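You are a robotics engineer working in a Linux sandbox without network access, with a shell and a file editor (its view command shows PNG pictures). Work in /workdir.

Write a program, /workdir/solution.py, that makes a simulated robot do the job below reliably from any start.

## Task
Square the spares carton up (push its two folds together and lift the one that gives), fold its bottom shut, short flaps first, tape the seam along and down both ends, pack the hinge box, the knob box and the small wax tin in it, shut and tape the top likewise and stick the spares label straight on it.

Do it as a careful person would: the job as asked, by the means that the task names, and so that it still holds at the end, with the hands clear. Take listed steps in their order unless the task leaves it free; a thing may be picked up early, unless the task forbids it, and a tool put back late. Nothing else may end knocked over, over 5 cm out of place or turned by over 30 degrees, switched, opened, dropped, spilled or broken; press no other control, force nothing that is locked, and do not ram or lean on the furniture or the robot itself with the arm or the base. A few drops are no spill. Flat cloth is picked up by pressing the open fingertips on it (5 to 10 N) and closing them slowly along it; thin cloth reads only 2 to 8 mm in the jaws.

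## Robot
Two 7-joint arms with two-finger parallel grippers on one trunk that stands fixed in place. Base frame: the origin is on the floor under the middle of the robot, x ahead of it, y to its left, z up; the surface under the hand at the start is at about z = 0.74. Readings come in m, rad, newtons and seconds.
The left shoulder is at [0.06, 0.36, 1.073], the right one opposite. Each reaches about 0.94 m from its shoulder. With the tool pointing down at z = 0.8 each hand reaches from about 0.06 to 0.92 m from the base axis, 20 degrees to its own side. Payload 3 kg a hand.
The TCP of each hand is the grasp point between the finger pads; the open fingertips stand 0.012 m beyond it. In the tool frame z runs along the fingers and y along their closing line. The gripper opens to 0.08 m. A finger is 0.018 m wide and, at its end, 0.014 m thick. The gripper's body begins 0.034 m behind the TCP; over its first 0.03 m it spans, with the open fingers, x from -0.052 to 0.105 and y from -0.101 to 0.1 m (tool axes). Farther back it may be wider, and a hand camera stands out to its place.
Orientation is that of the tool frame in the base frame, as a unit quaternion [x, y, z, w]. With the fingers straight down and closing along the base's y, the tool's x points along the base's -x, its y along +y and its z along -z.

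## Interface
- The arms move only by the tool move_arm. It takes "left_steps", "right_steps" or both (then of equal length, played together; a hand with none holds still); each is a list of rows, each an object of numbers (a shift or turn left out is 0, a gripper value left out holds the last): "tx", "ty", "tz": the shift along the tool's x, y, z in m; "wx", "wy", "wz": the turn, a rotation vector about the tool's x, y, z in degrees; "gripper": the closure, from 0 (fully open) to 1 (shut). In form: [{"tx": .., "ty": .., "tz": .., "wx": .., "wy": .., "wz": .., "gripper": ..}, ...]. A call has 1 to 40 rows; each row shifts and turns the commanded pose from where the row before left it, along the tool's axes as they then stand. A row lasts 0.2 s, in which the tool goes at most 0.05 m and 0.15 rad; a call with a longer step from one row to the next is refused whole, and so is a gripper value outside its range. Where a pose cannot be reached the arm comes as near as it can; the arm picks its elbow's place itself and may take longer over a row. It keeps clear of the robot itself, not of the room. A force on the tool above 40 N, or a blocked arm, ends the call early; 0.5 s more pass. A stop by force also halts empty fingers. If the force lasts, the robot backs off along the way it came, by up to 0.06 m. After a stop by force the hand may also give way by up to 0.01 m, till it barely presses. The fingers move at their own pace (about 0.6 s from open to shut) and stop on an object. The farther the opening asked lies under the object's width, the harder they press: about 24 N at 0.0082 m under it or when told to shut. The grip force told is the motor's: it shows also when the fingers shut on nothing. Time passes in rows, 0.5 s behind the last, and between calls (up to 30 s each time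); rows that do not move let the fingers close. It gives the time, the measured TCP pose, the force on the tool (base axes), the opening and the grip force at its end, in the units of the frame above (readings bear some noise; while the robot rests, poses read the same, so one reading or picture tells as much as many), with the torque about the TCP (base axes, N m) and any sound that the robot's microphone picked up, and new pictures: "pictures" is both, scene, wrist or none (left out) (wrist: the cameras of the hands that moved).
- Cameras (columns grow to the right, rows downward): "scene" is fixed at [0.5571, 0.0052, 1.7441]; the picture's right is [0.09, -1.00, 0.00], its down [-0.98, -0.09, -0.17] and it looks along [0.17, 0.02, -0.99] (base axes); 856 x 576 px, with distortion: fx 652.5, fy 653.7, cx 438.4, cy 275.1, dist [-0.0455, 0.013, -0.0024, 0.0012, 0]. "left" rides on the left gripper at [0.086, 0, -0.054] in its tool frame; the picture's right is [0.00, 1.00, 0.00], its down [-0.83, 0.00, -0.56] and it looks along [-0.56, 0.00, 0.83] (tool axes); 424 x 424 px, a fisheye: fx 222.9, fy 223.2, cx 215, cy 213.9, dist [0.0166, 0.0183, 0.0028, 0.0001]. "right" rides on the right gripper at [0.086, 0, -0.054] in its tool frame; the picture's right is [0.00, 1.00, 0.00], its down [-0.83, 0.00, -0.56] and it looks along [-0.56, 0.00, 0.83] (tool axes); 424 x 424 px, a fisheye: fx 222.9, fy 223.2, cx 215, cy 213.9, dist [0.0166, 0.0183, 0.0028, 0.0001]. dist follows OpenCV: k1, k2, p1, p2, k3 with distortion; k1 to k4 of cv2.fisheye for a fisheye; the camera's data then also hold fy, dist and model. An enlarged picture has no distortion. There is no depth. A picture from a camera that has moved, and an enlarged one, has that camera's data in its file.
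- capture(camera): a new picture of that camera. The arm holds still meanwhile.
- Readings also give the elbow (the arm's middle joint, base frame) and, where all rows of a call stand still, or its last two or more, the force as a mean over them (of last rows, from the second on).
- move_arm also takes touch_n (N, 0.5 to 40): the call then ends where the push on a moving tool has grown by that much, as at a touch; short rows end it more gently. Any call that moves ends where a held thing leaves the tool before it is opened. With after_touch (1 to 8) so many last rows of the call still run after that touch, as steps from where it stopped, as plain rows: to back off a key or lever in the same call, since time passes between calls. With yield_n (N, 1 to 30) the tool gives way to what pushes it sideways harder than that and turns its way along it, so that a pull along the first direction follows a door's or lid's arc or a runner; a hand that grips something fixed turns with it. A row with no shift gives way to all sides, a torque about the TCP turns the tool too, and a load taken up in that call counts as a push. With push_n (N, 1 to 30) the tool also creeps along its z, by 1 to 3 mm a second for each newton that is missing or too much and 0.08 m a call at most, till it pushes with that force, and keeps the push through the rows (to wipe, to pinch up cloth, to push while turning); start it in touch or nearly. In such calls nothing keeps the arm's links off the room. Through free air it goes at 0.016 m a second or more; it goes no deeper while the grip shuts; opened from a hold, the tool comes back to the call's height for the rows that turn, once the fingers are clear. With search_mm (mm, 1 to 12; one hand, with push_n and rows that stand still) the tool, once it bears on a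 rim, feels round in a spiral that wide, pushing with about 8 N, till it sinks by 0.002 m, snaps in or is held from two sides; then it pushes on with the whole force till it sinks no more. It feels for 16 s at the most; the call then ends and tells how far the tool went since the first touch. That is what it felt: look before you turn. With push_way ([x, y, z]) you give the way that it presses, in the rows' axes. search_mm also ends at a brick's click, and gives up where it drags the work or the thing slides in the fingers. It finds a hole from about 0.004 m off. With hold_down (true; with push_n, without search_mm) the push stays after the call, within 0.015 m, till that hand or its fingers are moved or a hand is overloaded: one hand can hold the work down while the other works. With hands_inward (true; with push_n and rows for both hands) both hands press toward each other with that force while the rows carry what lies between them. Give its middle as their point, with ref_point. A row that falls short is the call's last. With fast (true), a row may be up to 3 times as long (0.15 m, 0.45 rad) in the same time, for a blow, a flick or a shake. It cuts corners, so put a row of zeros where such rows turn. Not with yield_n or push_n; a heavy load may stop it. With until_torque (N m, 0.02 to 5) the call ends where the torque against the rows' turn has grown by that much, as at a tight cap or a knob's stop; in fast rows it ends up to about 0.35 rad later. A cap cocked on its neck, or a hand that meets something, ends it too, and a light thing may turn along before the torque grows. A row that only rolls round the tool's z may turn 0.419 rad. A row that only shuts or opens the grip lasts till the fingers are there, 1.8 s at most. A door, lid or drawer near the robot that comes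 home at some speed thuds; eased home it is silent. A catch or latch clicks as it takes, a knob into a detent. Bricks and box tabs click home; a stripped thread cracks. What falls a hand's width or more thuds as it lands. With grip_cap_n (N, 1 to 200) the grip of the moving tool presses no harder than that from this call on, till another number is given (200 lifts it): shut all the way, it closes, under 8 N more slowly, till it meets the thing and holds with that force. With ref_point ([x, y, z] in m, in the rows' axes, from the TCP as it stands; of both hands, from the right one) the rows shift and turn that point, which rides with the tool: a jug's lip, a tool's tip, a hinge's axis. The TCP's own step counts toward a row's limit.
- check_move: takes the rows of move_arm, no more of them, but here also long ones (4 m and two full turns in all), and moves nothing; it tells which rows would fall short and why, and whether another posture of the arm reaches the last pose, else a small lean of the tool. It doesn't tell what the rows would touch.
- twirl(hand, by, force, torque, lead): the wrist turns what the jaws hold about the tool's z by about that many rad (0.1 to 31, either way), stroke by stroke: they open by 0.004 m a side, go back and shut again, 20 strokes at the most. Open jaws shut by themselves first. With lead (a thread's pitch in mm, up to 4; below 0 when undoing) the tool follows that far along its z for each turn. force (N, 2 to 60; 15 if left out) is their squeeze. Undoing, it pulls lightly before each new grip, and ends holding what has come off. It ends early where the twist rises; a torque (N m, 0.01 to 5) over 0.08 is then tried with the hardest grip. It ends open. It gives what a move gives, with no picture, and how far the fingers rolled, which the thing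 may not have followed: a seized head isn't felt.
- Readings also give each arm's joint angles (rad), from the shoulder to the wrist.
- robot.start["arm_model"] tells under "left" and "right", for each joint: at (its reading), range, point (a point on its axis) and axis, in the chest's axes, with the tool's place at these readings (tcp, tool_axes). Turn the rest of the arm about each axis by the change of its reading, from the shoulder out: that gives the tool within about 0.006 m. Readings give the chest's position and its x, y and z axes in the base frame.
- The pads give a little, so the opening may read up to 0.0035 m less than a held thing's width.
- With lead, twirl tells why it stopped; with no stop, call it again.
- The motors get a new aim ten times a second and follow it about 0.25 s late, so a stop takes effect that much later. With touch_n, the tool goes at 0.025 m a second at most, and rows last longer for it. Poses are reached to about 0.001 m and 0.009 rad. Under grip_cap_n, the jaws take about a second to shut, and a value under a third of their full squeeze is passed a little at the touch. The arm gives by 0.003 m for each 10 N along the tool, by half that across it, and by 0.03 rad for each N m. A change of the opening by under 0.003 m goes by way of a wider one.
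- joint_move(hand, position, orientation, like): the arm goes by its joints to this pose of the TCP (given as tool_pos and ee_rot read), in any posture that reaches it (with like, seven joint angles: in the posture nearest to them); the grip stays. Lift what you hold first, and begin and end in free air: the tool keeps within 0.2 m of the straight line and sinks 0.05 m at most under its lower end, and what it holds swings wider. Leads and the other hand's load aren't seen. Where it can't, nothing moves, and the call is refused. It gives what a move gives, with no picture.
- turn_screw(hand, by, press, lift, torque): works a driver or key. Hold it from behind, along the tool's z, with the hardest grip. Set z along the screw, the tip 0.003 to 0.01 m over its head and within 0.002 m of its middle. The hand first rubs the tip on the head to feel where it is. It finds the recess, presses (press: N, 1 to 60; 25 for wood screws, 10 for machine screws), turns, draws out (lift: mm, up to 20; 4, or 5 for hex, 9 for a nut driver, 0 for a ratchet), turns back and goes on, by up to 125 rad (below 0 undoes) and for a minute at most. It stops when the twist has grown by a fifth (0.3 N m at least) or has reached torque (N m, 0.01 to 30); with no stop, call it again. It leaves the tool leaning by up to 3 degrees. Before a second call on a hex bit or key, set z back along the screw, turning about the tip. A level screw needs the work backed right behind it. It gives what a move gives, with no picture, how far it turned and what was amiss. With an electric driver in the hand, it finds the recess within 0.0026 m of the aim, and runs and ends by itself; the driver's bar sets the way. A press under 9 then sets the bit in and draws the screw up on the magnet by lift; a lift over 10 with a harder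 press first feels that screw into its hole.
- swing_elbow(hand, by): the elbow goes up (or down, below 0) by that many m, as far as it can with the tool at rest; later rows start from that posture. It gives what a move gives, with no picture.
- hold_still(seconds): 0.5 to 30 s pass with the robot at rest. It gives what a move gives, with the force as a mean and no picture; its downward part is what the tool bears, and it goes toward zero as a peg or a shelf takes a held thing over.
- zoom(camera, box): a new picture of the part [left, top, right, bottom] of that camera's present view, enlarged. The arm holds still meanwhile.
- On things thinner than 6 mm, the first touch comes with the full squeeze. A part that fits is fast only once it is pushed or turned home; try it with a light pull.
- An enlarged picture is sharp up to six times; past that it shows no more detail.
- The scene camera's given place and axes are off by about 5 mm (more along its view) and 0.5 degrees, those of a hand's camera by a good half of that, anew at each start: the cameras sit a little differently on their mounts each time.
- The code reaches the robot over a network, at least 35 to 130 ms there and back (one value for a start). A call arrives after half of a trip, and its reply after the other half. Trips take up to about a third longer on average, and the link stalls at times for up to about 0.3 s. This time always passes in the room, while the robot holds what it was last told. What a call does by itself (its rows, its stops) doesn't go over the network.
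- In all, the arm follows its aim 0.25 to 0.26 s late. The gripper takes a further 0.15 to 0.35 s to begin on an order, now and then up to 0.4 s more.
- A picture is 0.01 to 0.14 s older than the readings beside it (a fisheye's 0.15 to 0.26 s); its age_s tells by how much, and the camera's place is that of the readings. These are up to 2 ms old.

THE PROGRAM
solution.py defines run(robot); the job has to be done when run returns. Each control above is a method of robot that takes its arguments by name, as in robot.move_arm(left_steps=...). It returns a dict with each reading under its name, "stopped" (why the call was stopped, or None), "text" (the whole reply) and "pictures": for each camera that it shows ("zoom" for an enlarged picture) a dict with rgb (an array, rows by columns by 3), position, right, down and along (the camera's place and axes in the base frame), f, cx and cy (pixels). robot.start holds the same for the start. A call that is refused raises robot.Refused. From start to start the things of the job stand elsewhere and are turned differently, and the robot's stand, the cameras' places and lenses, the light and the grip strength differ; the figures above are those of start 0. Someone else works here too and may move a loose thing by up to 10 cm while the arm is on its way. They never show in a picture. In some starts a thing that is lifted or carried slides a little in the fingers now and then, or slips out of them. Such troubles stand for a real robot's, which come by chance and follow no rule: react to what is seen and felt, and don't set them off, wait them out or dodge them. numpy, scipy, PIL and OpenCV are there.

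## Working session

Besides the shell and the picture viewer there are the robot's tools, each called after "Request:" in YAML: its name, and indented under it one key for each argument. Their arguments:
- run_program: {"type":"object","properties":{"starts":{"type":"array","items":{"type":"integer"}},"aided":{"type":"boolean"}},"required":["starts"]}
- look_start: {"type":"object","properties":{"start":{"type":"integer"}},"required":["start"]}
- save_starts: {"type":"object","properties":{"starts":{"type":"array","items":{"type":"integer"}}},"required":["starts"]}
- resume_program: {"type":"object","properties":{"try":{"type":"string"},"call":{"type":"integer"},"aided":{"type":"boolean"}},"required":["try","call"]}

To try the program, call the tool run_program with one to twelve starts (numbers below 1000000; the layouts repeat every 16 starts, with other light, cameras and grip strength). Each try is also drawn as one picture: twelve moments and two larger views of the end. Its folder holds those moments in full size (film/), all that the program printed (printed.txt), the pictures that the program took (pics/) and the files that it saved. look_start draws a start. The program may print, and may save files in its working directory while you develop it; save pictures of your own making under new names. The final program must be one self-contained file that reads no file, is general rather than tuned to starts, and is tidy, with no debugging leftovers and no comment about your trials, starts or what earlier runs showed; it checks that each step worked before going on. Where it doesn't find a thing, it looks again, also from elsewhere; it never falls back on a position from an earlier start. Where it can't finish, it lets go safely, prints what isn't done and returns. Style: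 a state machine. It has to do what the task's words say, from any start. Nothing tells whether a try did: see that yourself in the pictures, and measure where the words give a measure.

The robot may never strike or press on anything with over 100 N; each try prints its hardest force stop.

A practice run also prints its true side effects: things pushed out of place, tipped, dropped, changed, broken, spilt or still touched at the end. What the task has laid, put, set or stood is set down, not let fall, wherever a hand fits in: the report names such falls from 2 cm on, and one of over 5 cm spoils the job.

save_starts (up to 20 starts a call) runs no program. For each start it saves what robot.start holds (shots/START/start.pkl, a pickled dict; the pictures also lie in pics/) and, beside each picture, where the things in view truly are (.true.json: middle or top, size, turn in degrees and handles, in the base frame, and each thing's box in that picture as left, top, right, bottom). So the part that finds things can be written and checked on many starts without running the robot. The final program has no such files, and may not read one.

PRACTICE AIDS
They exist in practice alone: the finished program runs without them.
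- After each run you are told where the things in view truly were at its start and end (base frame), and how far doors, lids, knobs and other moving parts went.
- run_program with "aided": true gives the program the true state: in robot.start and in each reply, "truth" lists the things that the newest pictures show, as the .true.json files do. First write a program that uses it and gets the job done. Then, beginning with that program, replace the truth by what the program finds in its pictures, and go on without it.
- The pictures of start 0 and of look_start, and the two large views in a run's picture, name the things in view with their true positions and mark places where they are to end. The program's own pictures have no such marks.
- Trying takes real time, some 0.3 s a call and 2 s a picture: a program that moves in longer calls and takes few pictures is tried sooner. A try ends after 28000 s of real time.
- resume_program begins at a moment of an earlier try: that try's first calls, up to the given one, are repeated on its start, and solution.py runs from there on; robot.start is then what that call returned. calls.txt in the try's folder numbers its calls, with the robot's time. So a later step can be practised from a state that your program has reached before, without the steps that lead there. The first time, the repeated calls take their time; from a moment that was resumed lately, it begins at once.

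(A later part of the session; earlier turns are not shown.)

```bash
cd /workdir && sed -n 100,260p src/p3.py && sed -n 695,865p src/p3.py && sed -n 983,1025p src/p3.py
```

```text
class Job:
    """The state machine. Each state does one step, checks it and returns the state that follows.

    Opening:  survey, clear_space, place_flat, square_up, stand_up
    Shutting: turn_crosswise, fold_short_flaps, turn_lengthwise, spread_back_flap, fold_front_flap, fold_back_flap
    Taping:   hold_shut, fetch_gun, tape_far_end, tape_seam, tape_near_end, check_tape
    Packing:  turn_over, spread_back_flap, pack, make_room, then shutting and taping again
    Label:    fetch_label, stick_label, press_label
    Setbacks: take_stock, return_gun, find_unpacked
    """

    MOST_TRIES = 7
    MOST_VISITS = 25

    def __init__(self, robot):
        self.arms = Arms(robot)
        self.visits, self.setbacks = Counter(), Counter()
        self.mounts = {hand: np.zeros(6) for hand in SIDE}
        self.places = {}
        self.held = {}
        self.carton = None
        self.prospect = None
        self.gun_grasp = GUN_GRASP
        self.gun_home = None
        self.station_y = None
        self.unpacked = list(ITEMS)
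        self.undone = ["square the carton up", "fold the bottom shut", "tape the bottom", "pack the carton",
                       "fold the top shut", "tape the top", "stick the label on"]

    def run(self):
        state = self.survey
        while state:
            state = self.step(state)
        print(f"Not done: {', '.join(self.undone)}." if self.undone else "The carton is packed, shut and labelled.")

    def step(self, state):
        """Runs a state and returns the next one. A setback leads to take_stock, unless it keeps coming back."""
        stage = state.__name__, len(self.undone)
        self.visits[stage] += 1
        try:
            return state() if self.visits[stage] <= self.MOST_VISITS else None
        except Exception as setback:  # Whatever went wrong, the hands have to let go safely.
            print(f"{state.__name__}: {setback}")
            self.setbacks[stage] += 1
            self.let_go()
            return self.take_stock if self.setbacks[stage] < self.MOST_TRIES else None

    def tick_off(self, step):
        if step in self.undone:
            self.undone.remove(step)

    def is_done(self, step):
        return step not in self.undone

    @property
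    def face(self):
        """Which face of the carton is uppermost."""
        return "top" if self.carton.posture == "upright" else "bottom"

    def let_go(self):
        """Takes both hands up out of the work and sets down what they hold; a hand that steadies the carton is last."""
        for hand in ("right", "left"):
            try:
                thing, _ = self.held.get(hand, (None, None))
                if thing and self.arms.width(hand) < 0.015:
                    self.note_loss(hand, thing)
                elif thing is GUN:
                    self.put_gun_back()
                elif not thing and 0.001 < self.arms.width(hand) < 0.01:
                    self.arms.grip(hand, 0.03)
                self.arms.move(**{hand: self.arms.drawn_in(hand, aloft(self.arms.at(hand)))}, step=0.02)
                if hand in self.held:
                    self.set_down(hand, self.places[thing])
            except (Setback, self.arms.robot.Refused) as setback:
                print(f"while letting go: {setback}")

    def note_loss(self, hand, thing):
        """A gun that has slipped out has to go back to its place; an item that fell into the carton stays there."""
        self.forget(hand)
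        if thing is GUN and self.gun_home is None:
            self.gun_home = self.places[GUN]
        if thing in self.unpacked and self.carton and self.carton.is_under(self.arms.at(hand)[:3, 3]):
            self.unpacked.remove(thing)

    def both(self, pairs, **options):
        """Moves the two hands together through (left, right) pairs of poses."""
        left, right = zip(*pairs)
        return self.arms.move(left, right, **options)

    # Looking.

    def views(self, width=None, **ways):
        """Takes hands to places and a picture from each."""
        self.arms.move(**ways, width=width)
        self.arms.rest(*ways, pictures="wrist")
        pictures = self.arms.reply["pictures"]
        return [View(hand, pictures[hand], self.mounts[hand], self.arms.width(hand)) for hand in ways]

    def table_views(self):
        """Ever new views of the whole table."""
        for x, y, yaw in ((0.72, 0.26, 0), (0.78, 0.42, 25), (0.78, 0.13, 0)):
            yield self.views(**{hand: [aloft(self.arms.at(hand)), gaze([x, y * side, TABLE], yaw * side, 12, 0.47)]
                                for hand, side in SIDE.items()})

    def locate(self, thing, views, least=0.45):
        """Looks for a thing in some views, first where it was, and notes its place. Returns whether it was seen."""
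        place, score = thing.fit(views, self.places[thing]) if thing in self.places else (None, 0)
        if score < 0.65:
            place, score = best([thing.search(views), (place, score)])
        if thing in ITEMS and not self.carton and FLAT in self.places and FLAT.gap(self.places[FLAT], place) == 0:
            place, score = thing.fit(views, [*place[:3], TABLE + FLAT.size[2]])
        if score > least:
            self.places[thing] = place
        return score > least

    def find(self, things):
        """Searches the table for things, from more places if need be. Returns the first views."""
        first = None
        for views, least in zip(self.table_views(), (0.57, 0.55, 0.45)):
            first = first or views
            things = [thing for thing in things if not self.locate(thing, views, least)]
            if not things:
                return first
        raise Setback(f"the {things[0].name} is not to be seen")

    def close_in(self, hand, thing, look_from, width):
        """Looks at a thing from close by till it is seen to lie where the hand is aimed."""
        for _ in range(4):
            expected = self.places[thing]
            spot = look_from(expected)
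            way = [aloft(spot, min(self.arms.at(hand)[2, 3], TRAVEL_Z)), spot]
            if not self.locate(thing, self.views(**{hand: way}, width=width), 0.38):
                break
            if np.linalg.norm(self.places[thing][:2] - expected[:2]) < 0.012:
                return self.places[thing]
        raise Setback(f"the {thing.name} is not where it was")

    def inspect(self):
        """Looks at the opened carton with both cameras and sees whether it is as in prospect or still as it was."""
        guesses = [guess for guess in (self.prospect, self.carton) if guess]
        middle = [guesses[0].x, guesses[0].y, TABLE + 0.7 * guesses[0].long_hinge]
        for swing in (60, 35):
            views = self.views(**{hand: [aloft(self.arms.at(hand)), gaze(middle, -swing * side, 27, 0.42)]
                                  for hand, side in SIDE.items()})
            for hand in SIDE:
                self.arms.lift_elbow(hand)
            carton, score = best(guess.fit(views) for guess in guesses)
            for guess, x, y in product(guesses, (0, -0.06, 0.06), (0, -0.06, 0.06)):
                if score < 0.65:
                    carton, score = best([(carton, score), replace(guess, x=guess.x + x, y=guess.y + y).fit(views)])
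            moved = (replace(guess, x=carton.x, y=carton.y, yaw=carton.yaw) for guess in guesses)
            carton, score = best([(carton, score), *(guess.fit(views) for guess in moved)])
            # Shut and bottom up, it has the outline of an open one that is upright: the tape tells them apart.
            if carton.posture == "inverted" and self.is_done("tape the bottom") and carton.taped(views) < 0.5:
                carton, score = Carton("upright", carton.x, carton.y, carton.yaw).fit(views)
            if score > 0.5:
                self.carton, self.prospect = carton, None
                return views
        raise Setback("the carton is not as it should be")

    def look_inside(self):
    def hold_down(self, spot):
        """Leaves the left hand bearing on the shut flaps."""
        self.arms.move(left=raised(spot, -0.004), step=0.008)
        self.arms.push("left", -Z, 17, hold_down=True)
        if abs(self.arms.at("left")[2, 3] - spot[2, 3]) > 0.006:
            raise Setback("the flaps are not shut under the fingers")

    def gun(self, x, height, slope, twist=0.0, y=0.0):
        """The right hand's pose for the roller at a point from the middle of the seam, then twisted to bear on it."""
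        return with_gun(self.carton, self.gun_grasp, x, height, slope, y) @ pose([0, 0, 0], rot(Z, twist))

    def weakness(self):
        """From 0 to 1: how much the right hand has to make up for a grip that the gun levers open."""
        return np.interp(self.arms.reply["right_grip_force"], (24, 30), (1, 0))

    def roller_place(self):
        """Where the roller is, from the middle of the seam."""
        gun = np.linalg.inv(self.carton.frame) @ self.arms.at("right") @ np.linalg.inv(self.gun_grasp)
        return carry(gun, GUN_ROLLER) - self.carton.top * Z

    def see_gun_in_hand(self, views):
        """Notes how the head-heavy gun has settled between the fingers. Returns whether it is fit for work so."""
        def handle(numbers):
            return [carry(self.arms.at("right") @ np.linalg.inv(sagged(*numbers)), GUN_HANDLE)]

        if self.arms.width("right") < HANDLE - 0.006:
            raise Setback("the gun has slipped out")
        numbers, score = fit(views, GUN.colour, handle, np.zeros(4), [8, 0.003, 0.003, 2], (24, 16, 10, 6, 4, 3))
        if score < 0.28 or abs(numbers[0]) > 7:
            return False
        self.gun_grasp = sagged(*numbers[:2])
        return True

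    def meet(self, normal, distance, newtons):
        """Puts the roller against the carton's face that lies at a distance along its normal. Returns its place."""
        self.arms.push("right", -self.carton.frame[:3, :3] @ normal, newtons, seconds=4)
        if abs(self.roller_place() @ normal - distance - ROLLER_RADIUS) > 0.022:
            raise Setback("the roller does not meet the carton")
        return self.roller_place()

    def roll(self, *way, step=0.006, turn=0.13):
        """Takes the roller through some (x, height, slope, twist) and listens whether the tape stays whole."""
        self.arms.move(right=[self.gun(*spot) for spot in way], step=step, turn=turn)
        if "snap" in self.arms.sounds:
            raise Setback("the tape tore")

    def check_tape_ran(self):
        """Tape that comes off the roll is heard to rip."""
        if "rip" not in self.arms.sounds:
            raise Setback("the tape did not run")
        self.arms.sounds = ""

    def gun_way(self):
        """The way from over the gun's place to beside the carton's far end."""
        return [pose([0.6, self.places[GUN][1] + 0.06, 1.03], down(0)), self.gun(0.145, 0.06, 45, y=-0.2)]

    def put_gun_back(self):
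        """Takes the gun off the carton and lays it where it was; at the near end, the left hand has to make way."""
        arms = self.arms
        if arms.at("right")[2, 2] > -0.5:
            x, y, height = self.roller_place()
            over_place, aside = self.gun_way()
            clear = shifted(arms.at("right"), [0.03 * np.sign(x) * (height < -0.005), 0, 0])
            arms.move(right=[clear, raised(clear, max((0.08 if x < 0.05 else 0.045) - height, 0))], step=0.012)
            if x < 0.05:
                arms.move(left=[raised(arms.at("left"), 0.065), shifted(arms.at("left"), [0, 0.04, 0.11])])
                aside = self.gun(max(x, -0.04), 0.08, 45, y=min(y, -0.16))
            arms.move(right=[aside, over_place], step=0.03, turn=0.1)
        self.set_down("right", self.places[GUN])

    def return_gun(self):
        """Lays a gun that has slipped back where it belongs.

        A shallow grasp keeps the hand above the label feeder. Each new try is farther along the handle.
        """
        grasp = shifted(GUN_GRASP, [-0.03 * (self.setbacks["return_gun", len(self.undone)] % 4), 0, 0.014])
        self.stand_by(*SIDE)
        self.pick_up("right", GUN, lambda place: standing(*place) @ grasp, HANDLE)
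        self.set_down("right", self.gun_home)
        self.gun_home = None
        return self.take_stock

    def fetch_gun(self):
        """Takes up the tape gun and brings its roller behind the carton's far wall; one that sags is taken anew."""
        self.gun_grasp = GUN_GRASP
        self.pick_up("right", GUN, lambda place: standing(*place) @ GUN_GRASP, HANDLE)
        ready = self.gun(0.145, 0.04, 80)
        self.arms.move(right=[aloft(self.arms.at("right"), 0.97), *self.gun_way(), ready], step=0.03, turn=0.1)
        if not self.see_gun_in_hand(self.views(right=ready)):
            self.put_gun_back()
            return self.fetch_gun
        self.arms.move(right=self.gun(0.14, -TAPE_END, 80), step=0.02)
        return self.tape_far_end

    def tape_far_end(self):
        """Rolls the tape up the far wall and sets the roller down on the top, past the edge that would catch it."""
        x = self.meet(X, HALF_LENGTH + BOARD, 3)[0] - 0.009
        twist = 6 * self.weakness()
        self.arms.move(right=[self.gun(x, -TAPE_END, 80, twist), self.gun(x, 0.008 - TAPE_END, 80, 1.15 * twist)],
                       step=0.004, turn=0.02)
        self.arms.sounds = ""
        self.roll((x, -0.003, 80, 1.8 * twist), (x, 0.012, 80), (x, 0.022, 80), (x - 0.009, 0.022, 80), turn=0.04)
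        self.check_tape_ran()
        self.gun_grasp = shifted(self.gun_grasp, (ROLLER_RADIUS - self.meet(Z, 0, 4)[2]) * X)
        self.roll((0.095, 0.008, 80), (0.062, 0.008, 83))
        return self.tape_seam

    def tape_seam(self):
        """Moves the left hand out of the gun's way, to beside the seam, and rolls on to past the near edge."""
        carton, arms = self.carton, self.arms

        def beside_seam(height):
            return carton.frame @ touching([0, 0.06, carton.top + height], rot(X, -42) @ down(-90), FINGER_HALF_WIDTH)

        self.prospect = replace(carton, front=90, back=90, ends=(90, 90))
        lifted = shifted(arms.aim["left"], [-0.01, 0, 0.055])
        arms.move(left=[lifted, pose(lifted[:3, 3] + [-0.02, 0.04, 0], down(-45)),
                        shifted(beside_seam(0.05), [-0.04, 0.03, 0]), beside_seam(0.02)])
        self.hold_down(beside_seam(0))
        self.roll((-0.02, 0.005, 60), (-0.095, 0.003, 42), step=0.012)
        self.check_tape_ran()
        return self.tape_near_end

    def tape_near_end(self):
        """Goes wide of the near edge, rolls the tape down the wall and tips the gun till its blade cuts."""
        self.roll((-0.14, 0.001, 22), (-0.14, -0.009, 22), step=0.005)
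        x = self.meet(-X, HALF_LENGTH + BOARD, 4)[0] + 0.003
        self.roll((x, -0.015, 22), (x, -TAPE_END, 22), step=0.005)
        self.check_tape_ran()
        for slope in (40, 50, 56, 62, 70):
            self.arms.move(right=self.gun(x - 0.00045 * max(slope - 50, 0), -TAPE_END, slope), step=0.008)
            if "snap" in self.arms.sounds:
                return self.check_tape
        raise Setback("the tape was not cut")

    def check_tape(self):
        """Puts the gun back and looks whether the tape holds the flaps shut all along the seam."""
        self.put_gun_back()
        views = self.inspect()
        if self.carton.taped(views) < 0.95:
            raise Setback("the tape does not cover the seam")
        self.carton = replace(self.carton, front=90, back=90)
        self.tick_off(f"tape the {self.face}")
        return self.fetch_label if self.face == "top" else self.turn_over

    def turn_over(self):
        """Squeezes the carton between both hands, lifts it and rolls it over onto its taped bottom."""
        carton, middle = self.carton, 0.075
        grip = carton.top - middle + 0.002

        def hands(*args):
            return on_long_walls(carton, *args)

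        self.both([[carton.frame @ pose([0, 0.17 * side, 0.3], down(-90 * side)) for side in (1, -1)],
                   hands(0.22, -180, -38, 0.04), hands(grip, -180, -38, 0.02)], width=OPEN)
        self.both([hands(grip, -180, -38, -0.005)], step=0.005)
        self.both([hands(grip + 0.03, -180, -38, -0.005)], step=0.01)
        self.both([hands(0.2, -180, 0, -0.0045)], step=0.02, turn=0.08)
        self.both([hands(0.2, roll, 0, -0.0045) for roll in (-135, -90, -45, 0)], turn=0.12)
        self.both([hands(middle + 0.03, 0, 24, -0.0045)], step=0.02, turn=0.08)
        self.both([hands(middle - 0.005, 0, 24, -0.0045)], touch_n=3)
        apart = [shifted(self.arms.at(hand), [0, 0.03 * side, 0.005]) for hand, side in SIDE.items()]
        self.both([apart], step=0.008)
        self.both([[raised(hand, 0.1) for hand in apart],
                   [carton.frame @ pose([0, 0.22 * side, 0.3], down(70 * side)) for side in (1, -1)]])
        self.inspect()
        if self.carton.posture != "upright":
            raise Setback("the carton did not turn over")
        return self.spread_back_flap

    def pack(self):
        return None

    def take_stock(self):
        """After a setback: finds the loose things again, sees how far the carton has got and goes on from there."""
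        if self.station_y is None:
            return self.survey
        self.find([GUN])
        if self.gun_home is not None:
            return self.return_gun
        if self.carton:
            self.inspect()
        elif not self.sees_tube():
            self.find([FLAT, *ITEMS])
            return self.clear_space
        carton = self.carton
        if carton.posture == "lying":
            return self.stand_up
        self.tick_off("square the carton up")
        if self.is_done("tape the top"):
            if LABEL in self.places:
                return self.fetch_label
            return self.stick_label if self.arms.width("right") < 0.002 else self.press_label
        if self.is_done(f"tape the {self.face}"):
            return self.turn_over
        if self.face == "top" and not self.is_done("pack the carton"):
            return self.find_unpacked if carton.back < -15 else self.spread_back_flap
        if carton.front > 34:
            return self.hold_shut if carton.back > 34 else self.fold_back_flap
        if carton.front > 12:
            return self.fold_front_flap
        return self.turn_lengthwise if min(carton.ends) > 40 else self.turn_crosswise

    def find_unpacked(self):
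        """Sees which items are in the carton and where on the table the others are."""
        self.look_inside()
        self.find(self.unpacked)
        return self.make_room


def run(robot):
    Job(robot).run()
```

```bash
cd /workdir && ls runs/061_start314/pics | grep png | tr '\n' ' '; echo; cat runs/061_start314/printed.txt; cat dev/mt.py; head -c 1200 runs/061_start314/calls.txt
```

```text
000_left.png 000_right.png 000_scene.png 002_left.png 002_right.png 005_left.png 005_right.png 008_left.png 008_right.png 013_left.png 029_left.png 044_left.png 044_right.png 052_left.png 052_right.png 070_left.png 070_right.png 081_left.png 081_right.png 089_left.png 089_right.png 099_left.png 099_right.png 105_left.png 105_right.png 116_left.png 116_right.png 126_left.png 126_right.png 136_right.png 146_right.png 181_left.png 181_right.png 183_left.png 183_right.png 194_right.png 203_right.png 232_left.png 232_right.png 245_left.png 245_right.png 250_left.png 250_right.png 254_left.png 265_left.png 276_left.png 278_left.png 278_right.png 281_left.png 293_left.png 295_left.png 295_right.png 299_left.png 311_left.png 313_left.png 313_right.png 323_left.png 323_right.png 329_left.png 329_right.png 338_left.png 338_right.png 348_left.png 348_right.png 356_left.png 356_right.png 366_right.png 374_right.png 406_left.png 406_right.png 408_left.png 408_right.png 419_right.png 427_right.png 454_left.png 454_right.png 456_left.png 456_right.png 466_right.png 474_right.png 500_left.png 500_right.png 504_right.png 513_right.png 545_left.png 545_right.png 
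tape_near_end: the tape was not cut
tape_near_end: the tape was not cut
tape_near_end: the tape tore
The carton is packed, shut and labelled.
import sys,glob,os
from PIL import Image,ImageDraw
# mt.py cols width globs...
cols,w=int(sys.argv[1]),int(sys.argv[2]); fs=[f for g in sys.argv[3:] for f in sorted(glob.glob('/workdir/'+g)) if not os.path.basename(f).startswith('000') or '000' in g]
ims=[Image.open(f).convert('RGB') for f in fs]
ims=[i.resize((w,int(i.height*w/i.width)),Image.LANCZOS) for i in ims]
rows=[ims[i:i+cols] for i in range(0,len(ims),cols)]
W=Image.new('RGB',(w*min(cols,len(ims)),sum(max(i.height for i in r) for r in rows))); y=k=0
for r in rows:
    for j,i in enumerate(r):
        ImageDraw.Draw(i).text((3,3),fs[k].split('/')[3][-8:]+' '+os.path.basename(fs[k])[:-4],fill=(255,255,0)); k+=1; W.paste(i,(j*w,y))
    y+=max(i.height for i in r)
W.save('/workdir/pics/m.png'); print(len(fs),W.size)
1 1.8 s move_arm
2 2.8 s move_arm
3 7.3 s move_arm
4 8.4 s move_arm
5 13.1 s move_arm
6 14.1 s move_arm
7 16.7 s move_arm
8 18.1 s joint_move
9 22.4 s move_arm
10 23.4 s move_arm
11 25.0 s move_arm
12 27.8 s move_arm
13 29.7 s move_arm
14 31.7 s move_arm
15 33.5 s move_arm
16 35.5 s move_arm
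17 36.5 s move_arm
18 37.5 s move_arm
19 39.3 s move_arm
20 43.0 s move_arm
21 46.0 s move_arm
22 47.2 s move_arm
23 48.8 s move_arm
24 51.6 s move_arm
25 53.4 s move_arm
26 55.4 s move_arm
27 58.1 s move_arm
28 60.1 s move_arm
29 61.1 s move_arm
30 62.2 s move_arm
31 64.0 s move_arm
32 67.4 s move_arm
33 68.5 s move_arm
34 71.3 s move_arm
35 73.1 s move_arm
36 76.4 s move_arm
37 77.8 s move_arm
38 81.2 s move_arm
39 82.2 s move_arm
40 85.9 s move_arm
41 87.9 s move_arm
42 89.2 s move_arm
43 91.4 s move_arm
44 94.1 s move_arm
45 98.3 s move_arm
46 100.9 s move_arm
47 103.7 s move_arm
48 106.3 s move_arm
49 108.2 s move_arm
50 111.0 s move_arm
51 115.3 s move_arm
52 116.3 s move_arm
53 118.7 s move_arm
54 120.1 s joint_move
55 123.0 s move_arm
56 124.8 s move_arm
57 126.3 s move_arm
58 129.5 s move_arm
59 130.9 s move_arm
60 133.5 s move_arm
61 134.6 s move_arm
62 139.4 s joint_move
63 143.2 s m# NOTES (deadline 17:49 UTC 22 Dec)
```

```bash
cd /workdir
python3 dev/mt.py 4 424 'runs/061_start314/pics/18[13]_*.png' 'runs/061_start314/pics/232_*.png' 'runs/061_start314/pics/408_*.png' 'runs/061_start314/pics/456_*.png' 'runs/061_start314/pics/500_*.png' 'runs/061_start314/pics/545_*.png'; sed -n 128,136p runs/061_start314/calls.txt
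```

```text
14 (1696, 1696)
128 316.0 s move_arm
129 317.9 s move_arm
130 319.3 s move_arm
131 320.8 s move_arm
132 322.4 s move_arm
133 326.0 s move_arm
134 327.8 s move_arm
135 333.6 s move_arm
136 339.9 s move_arm
```

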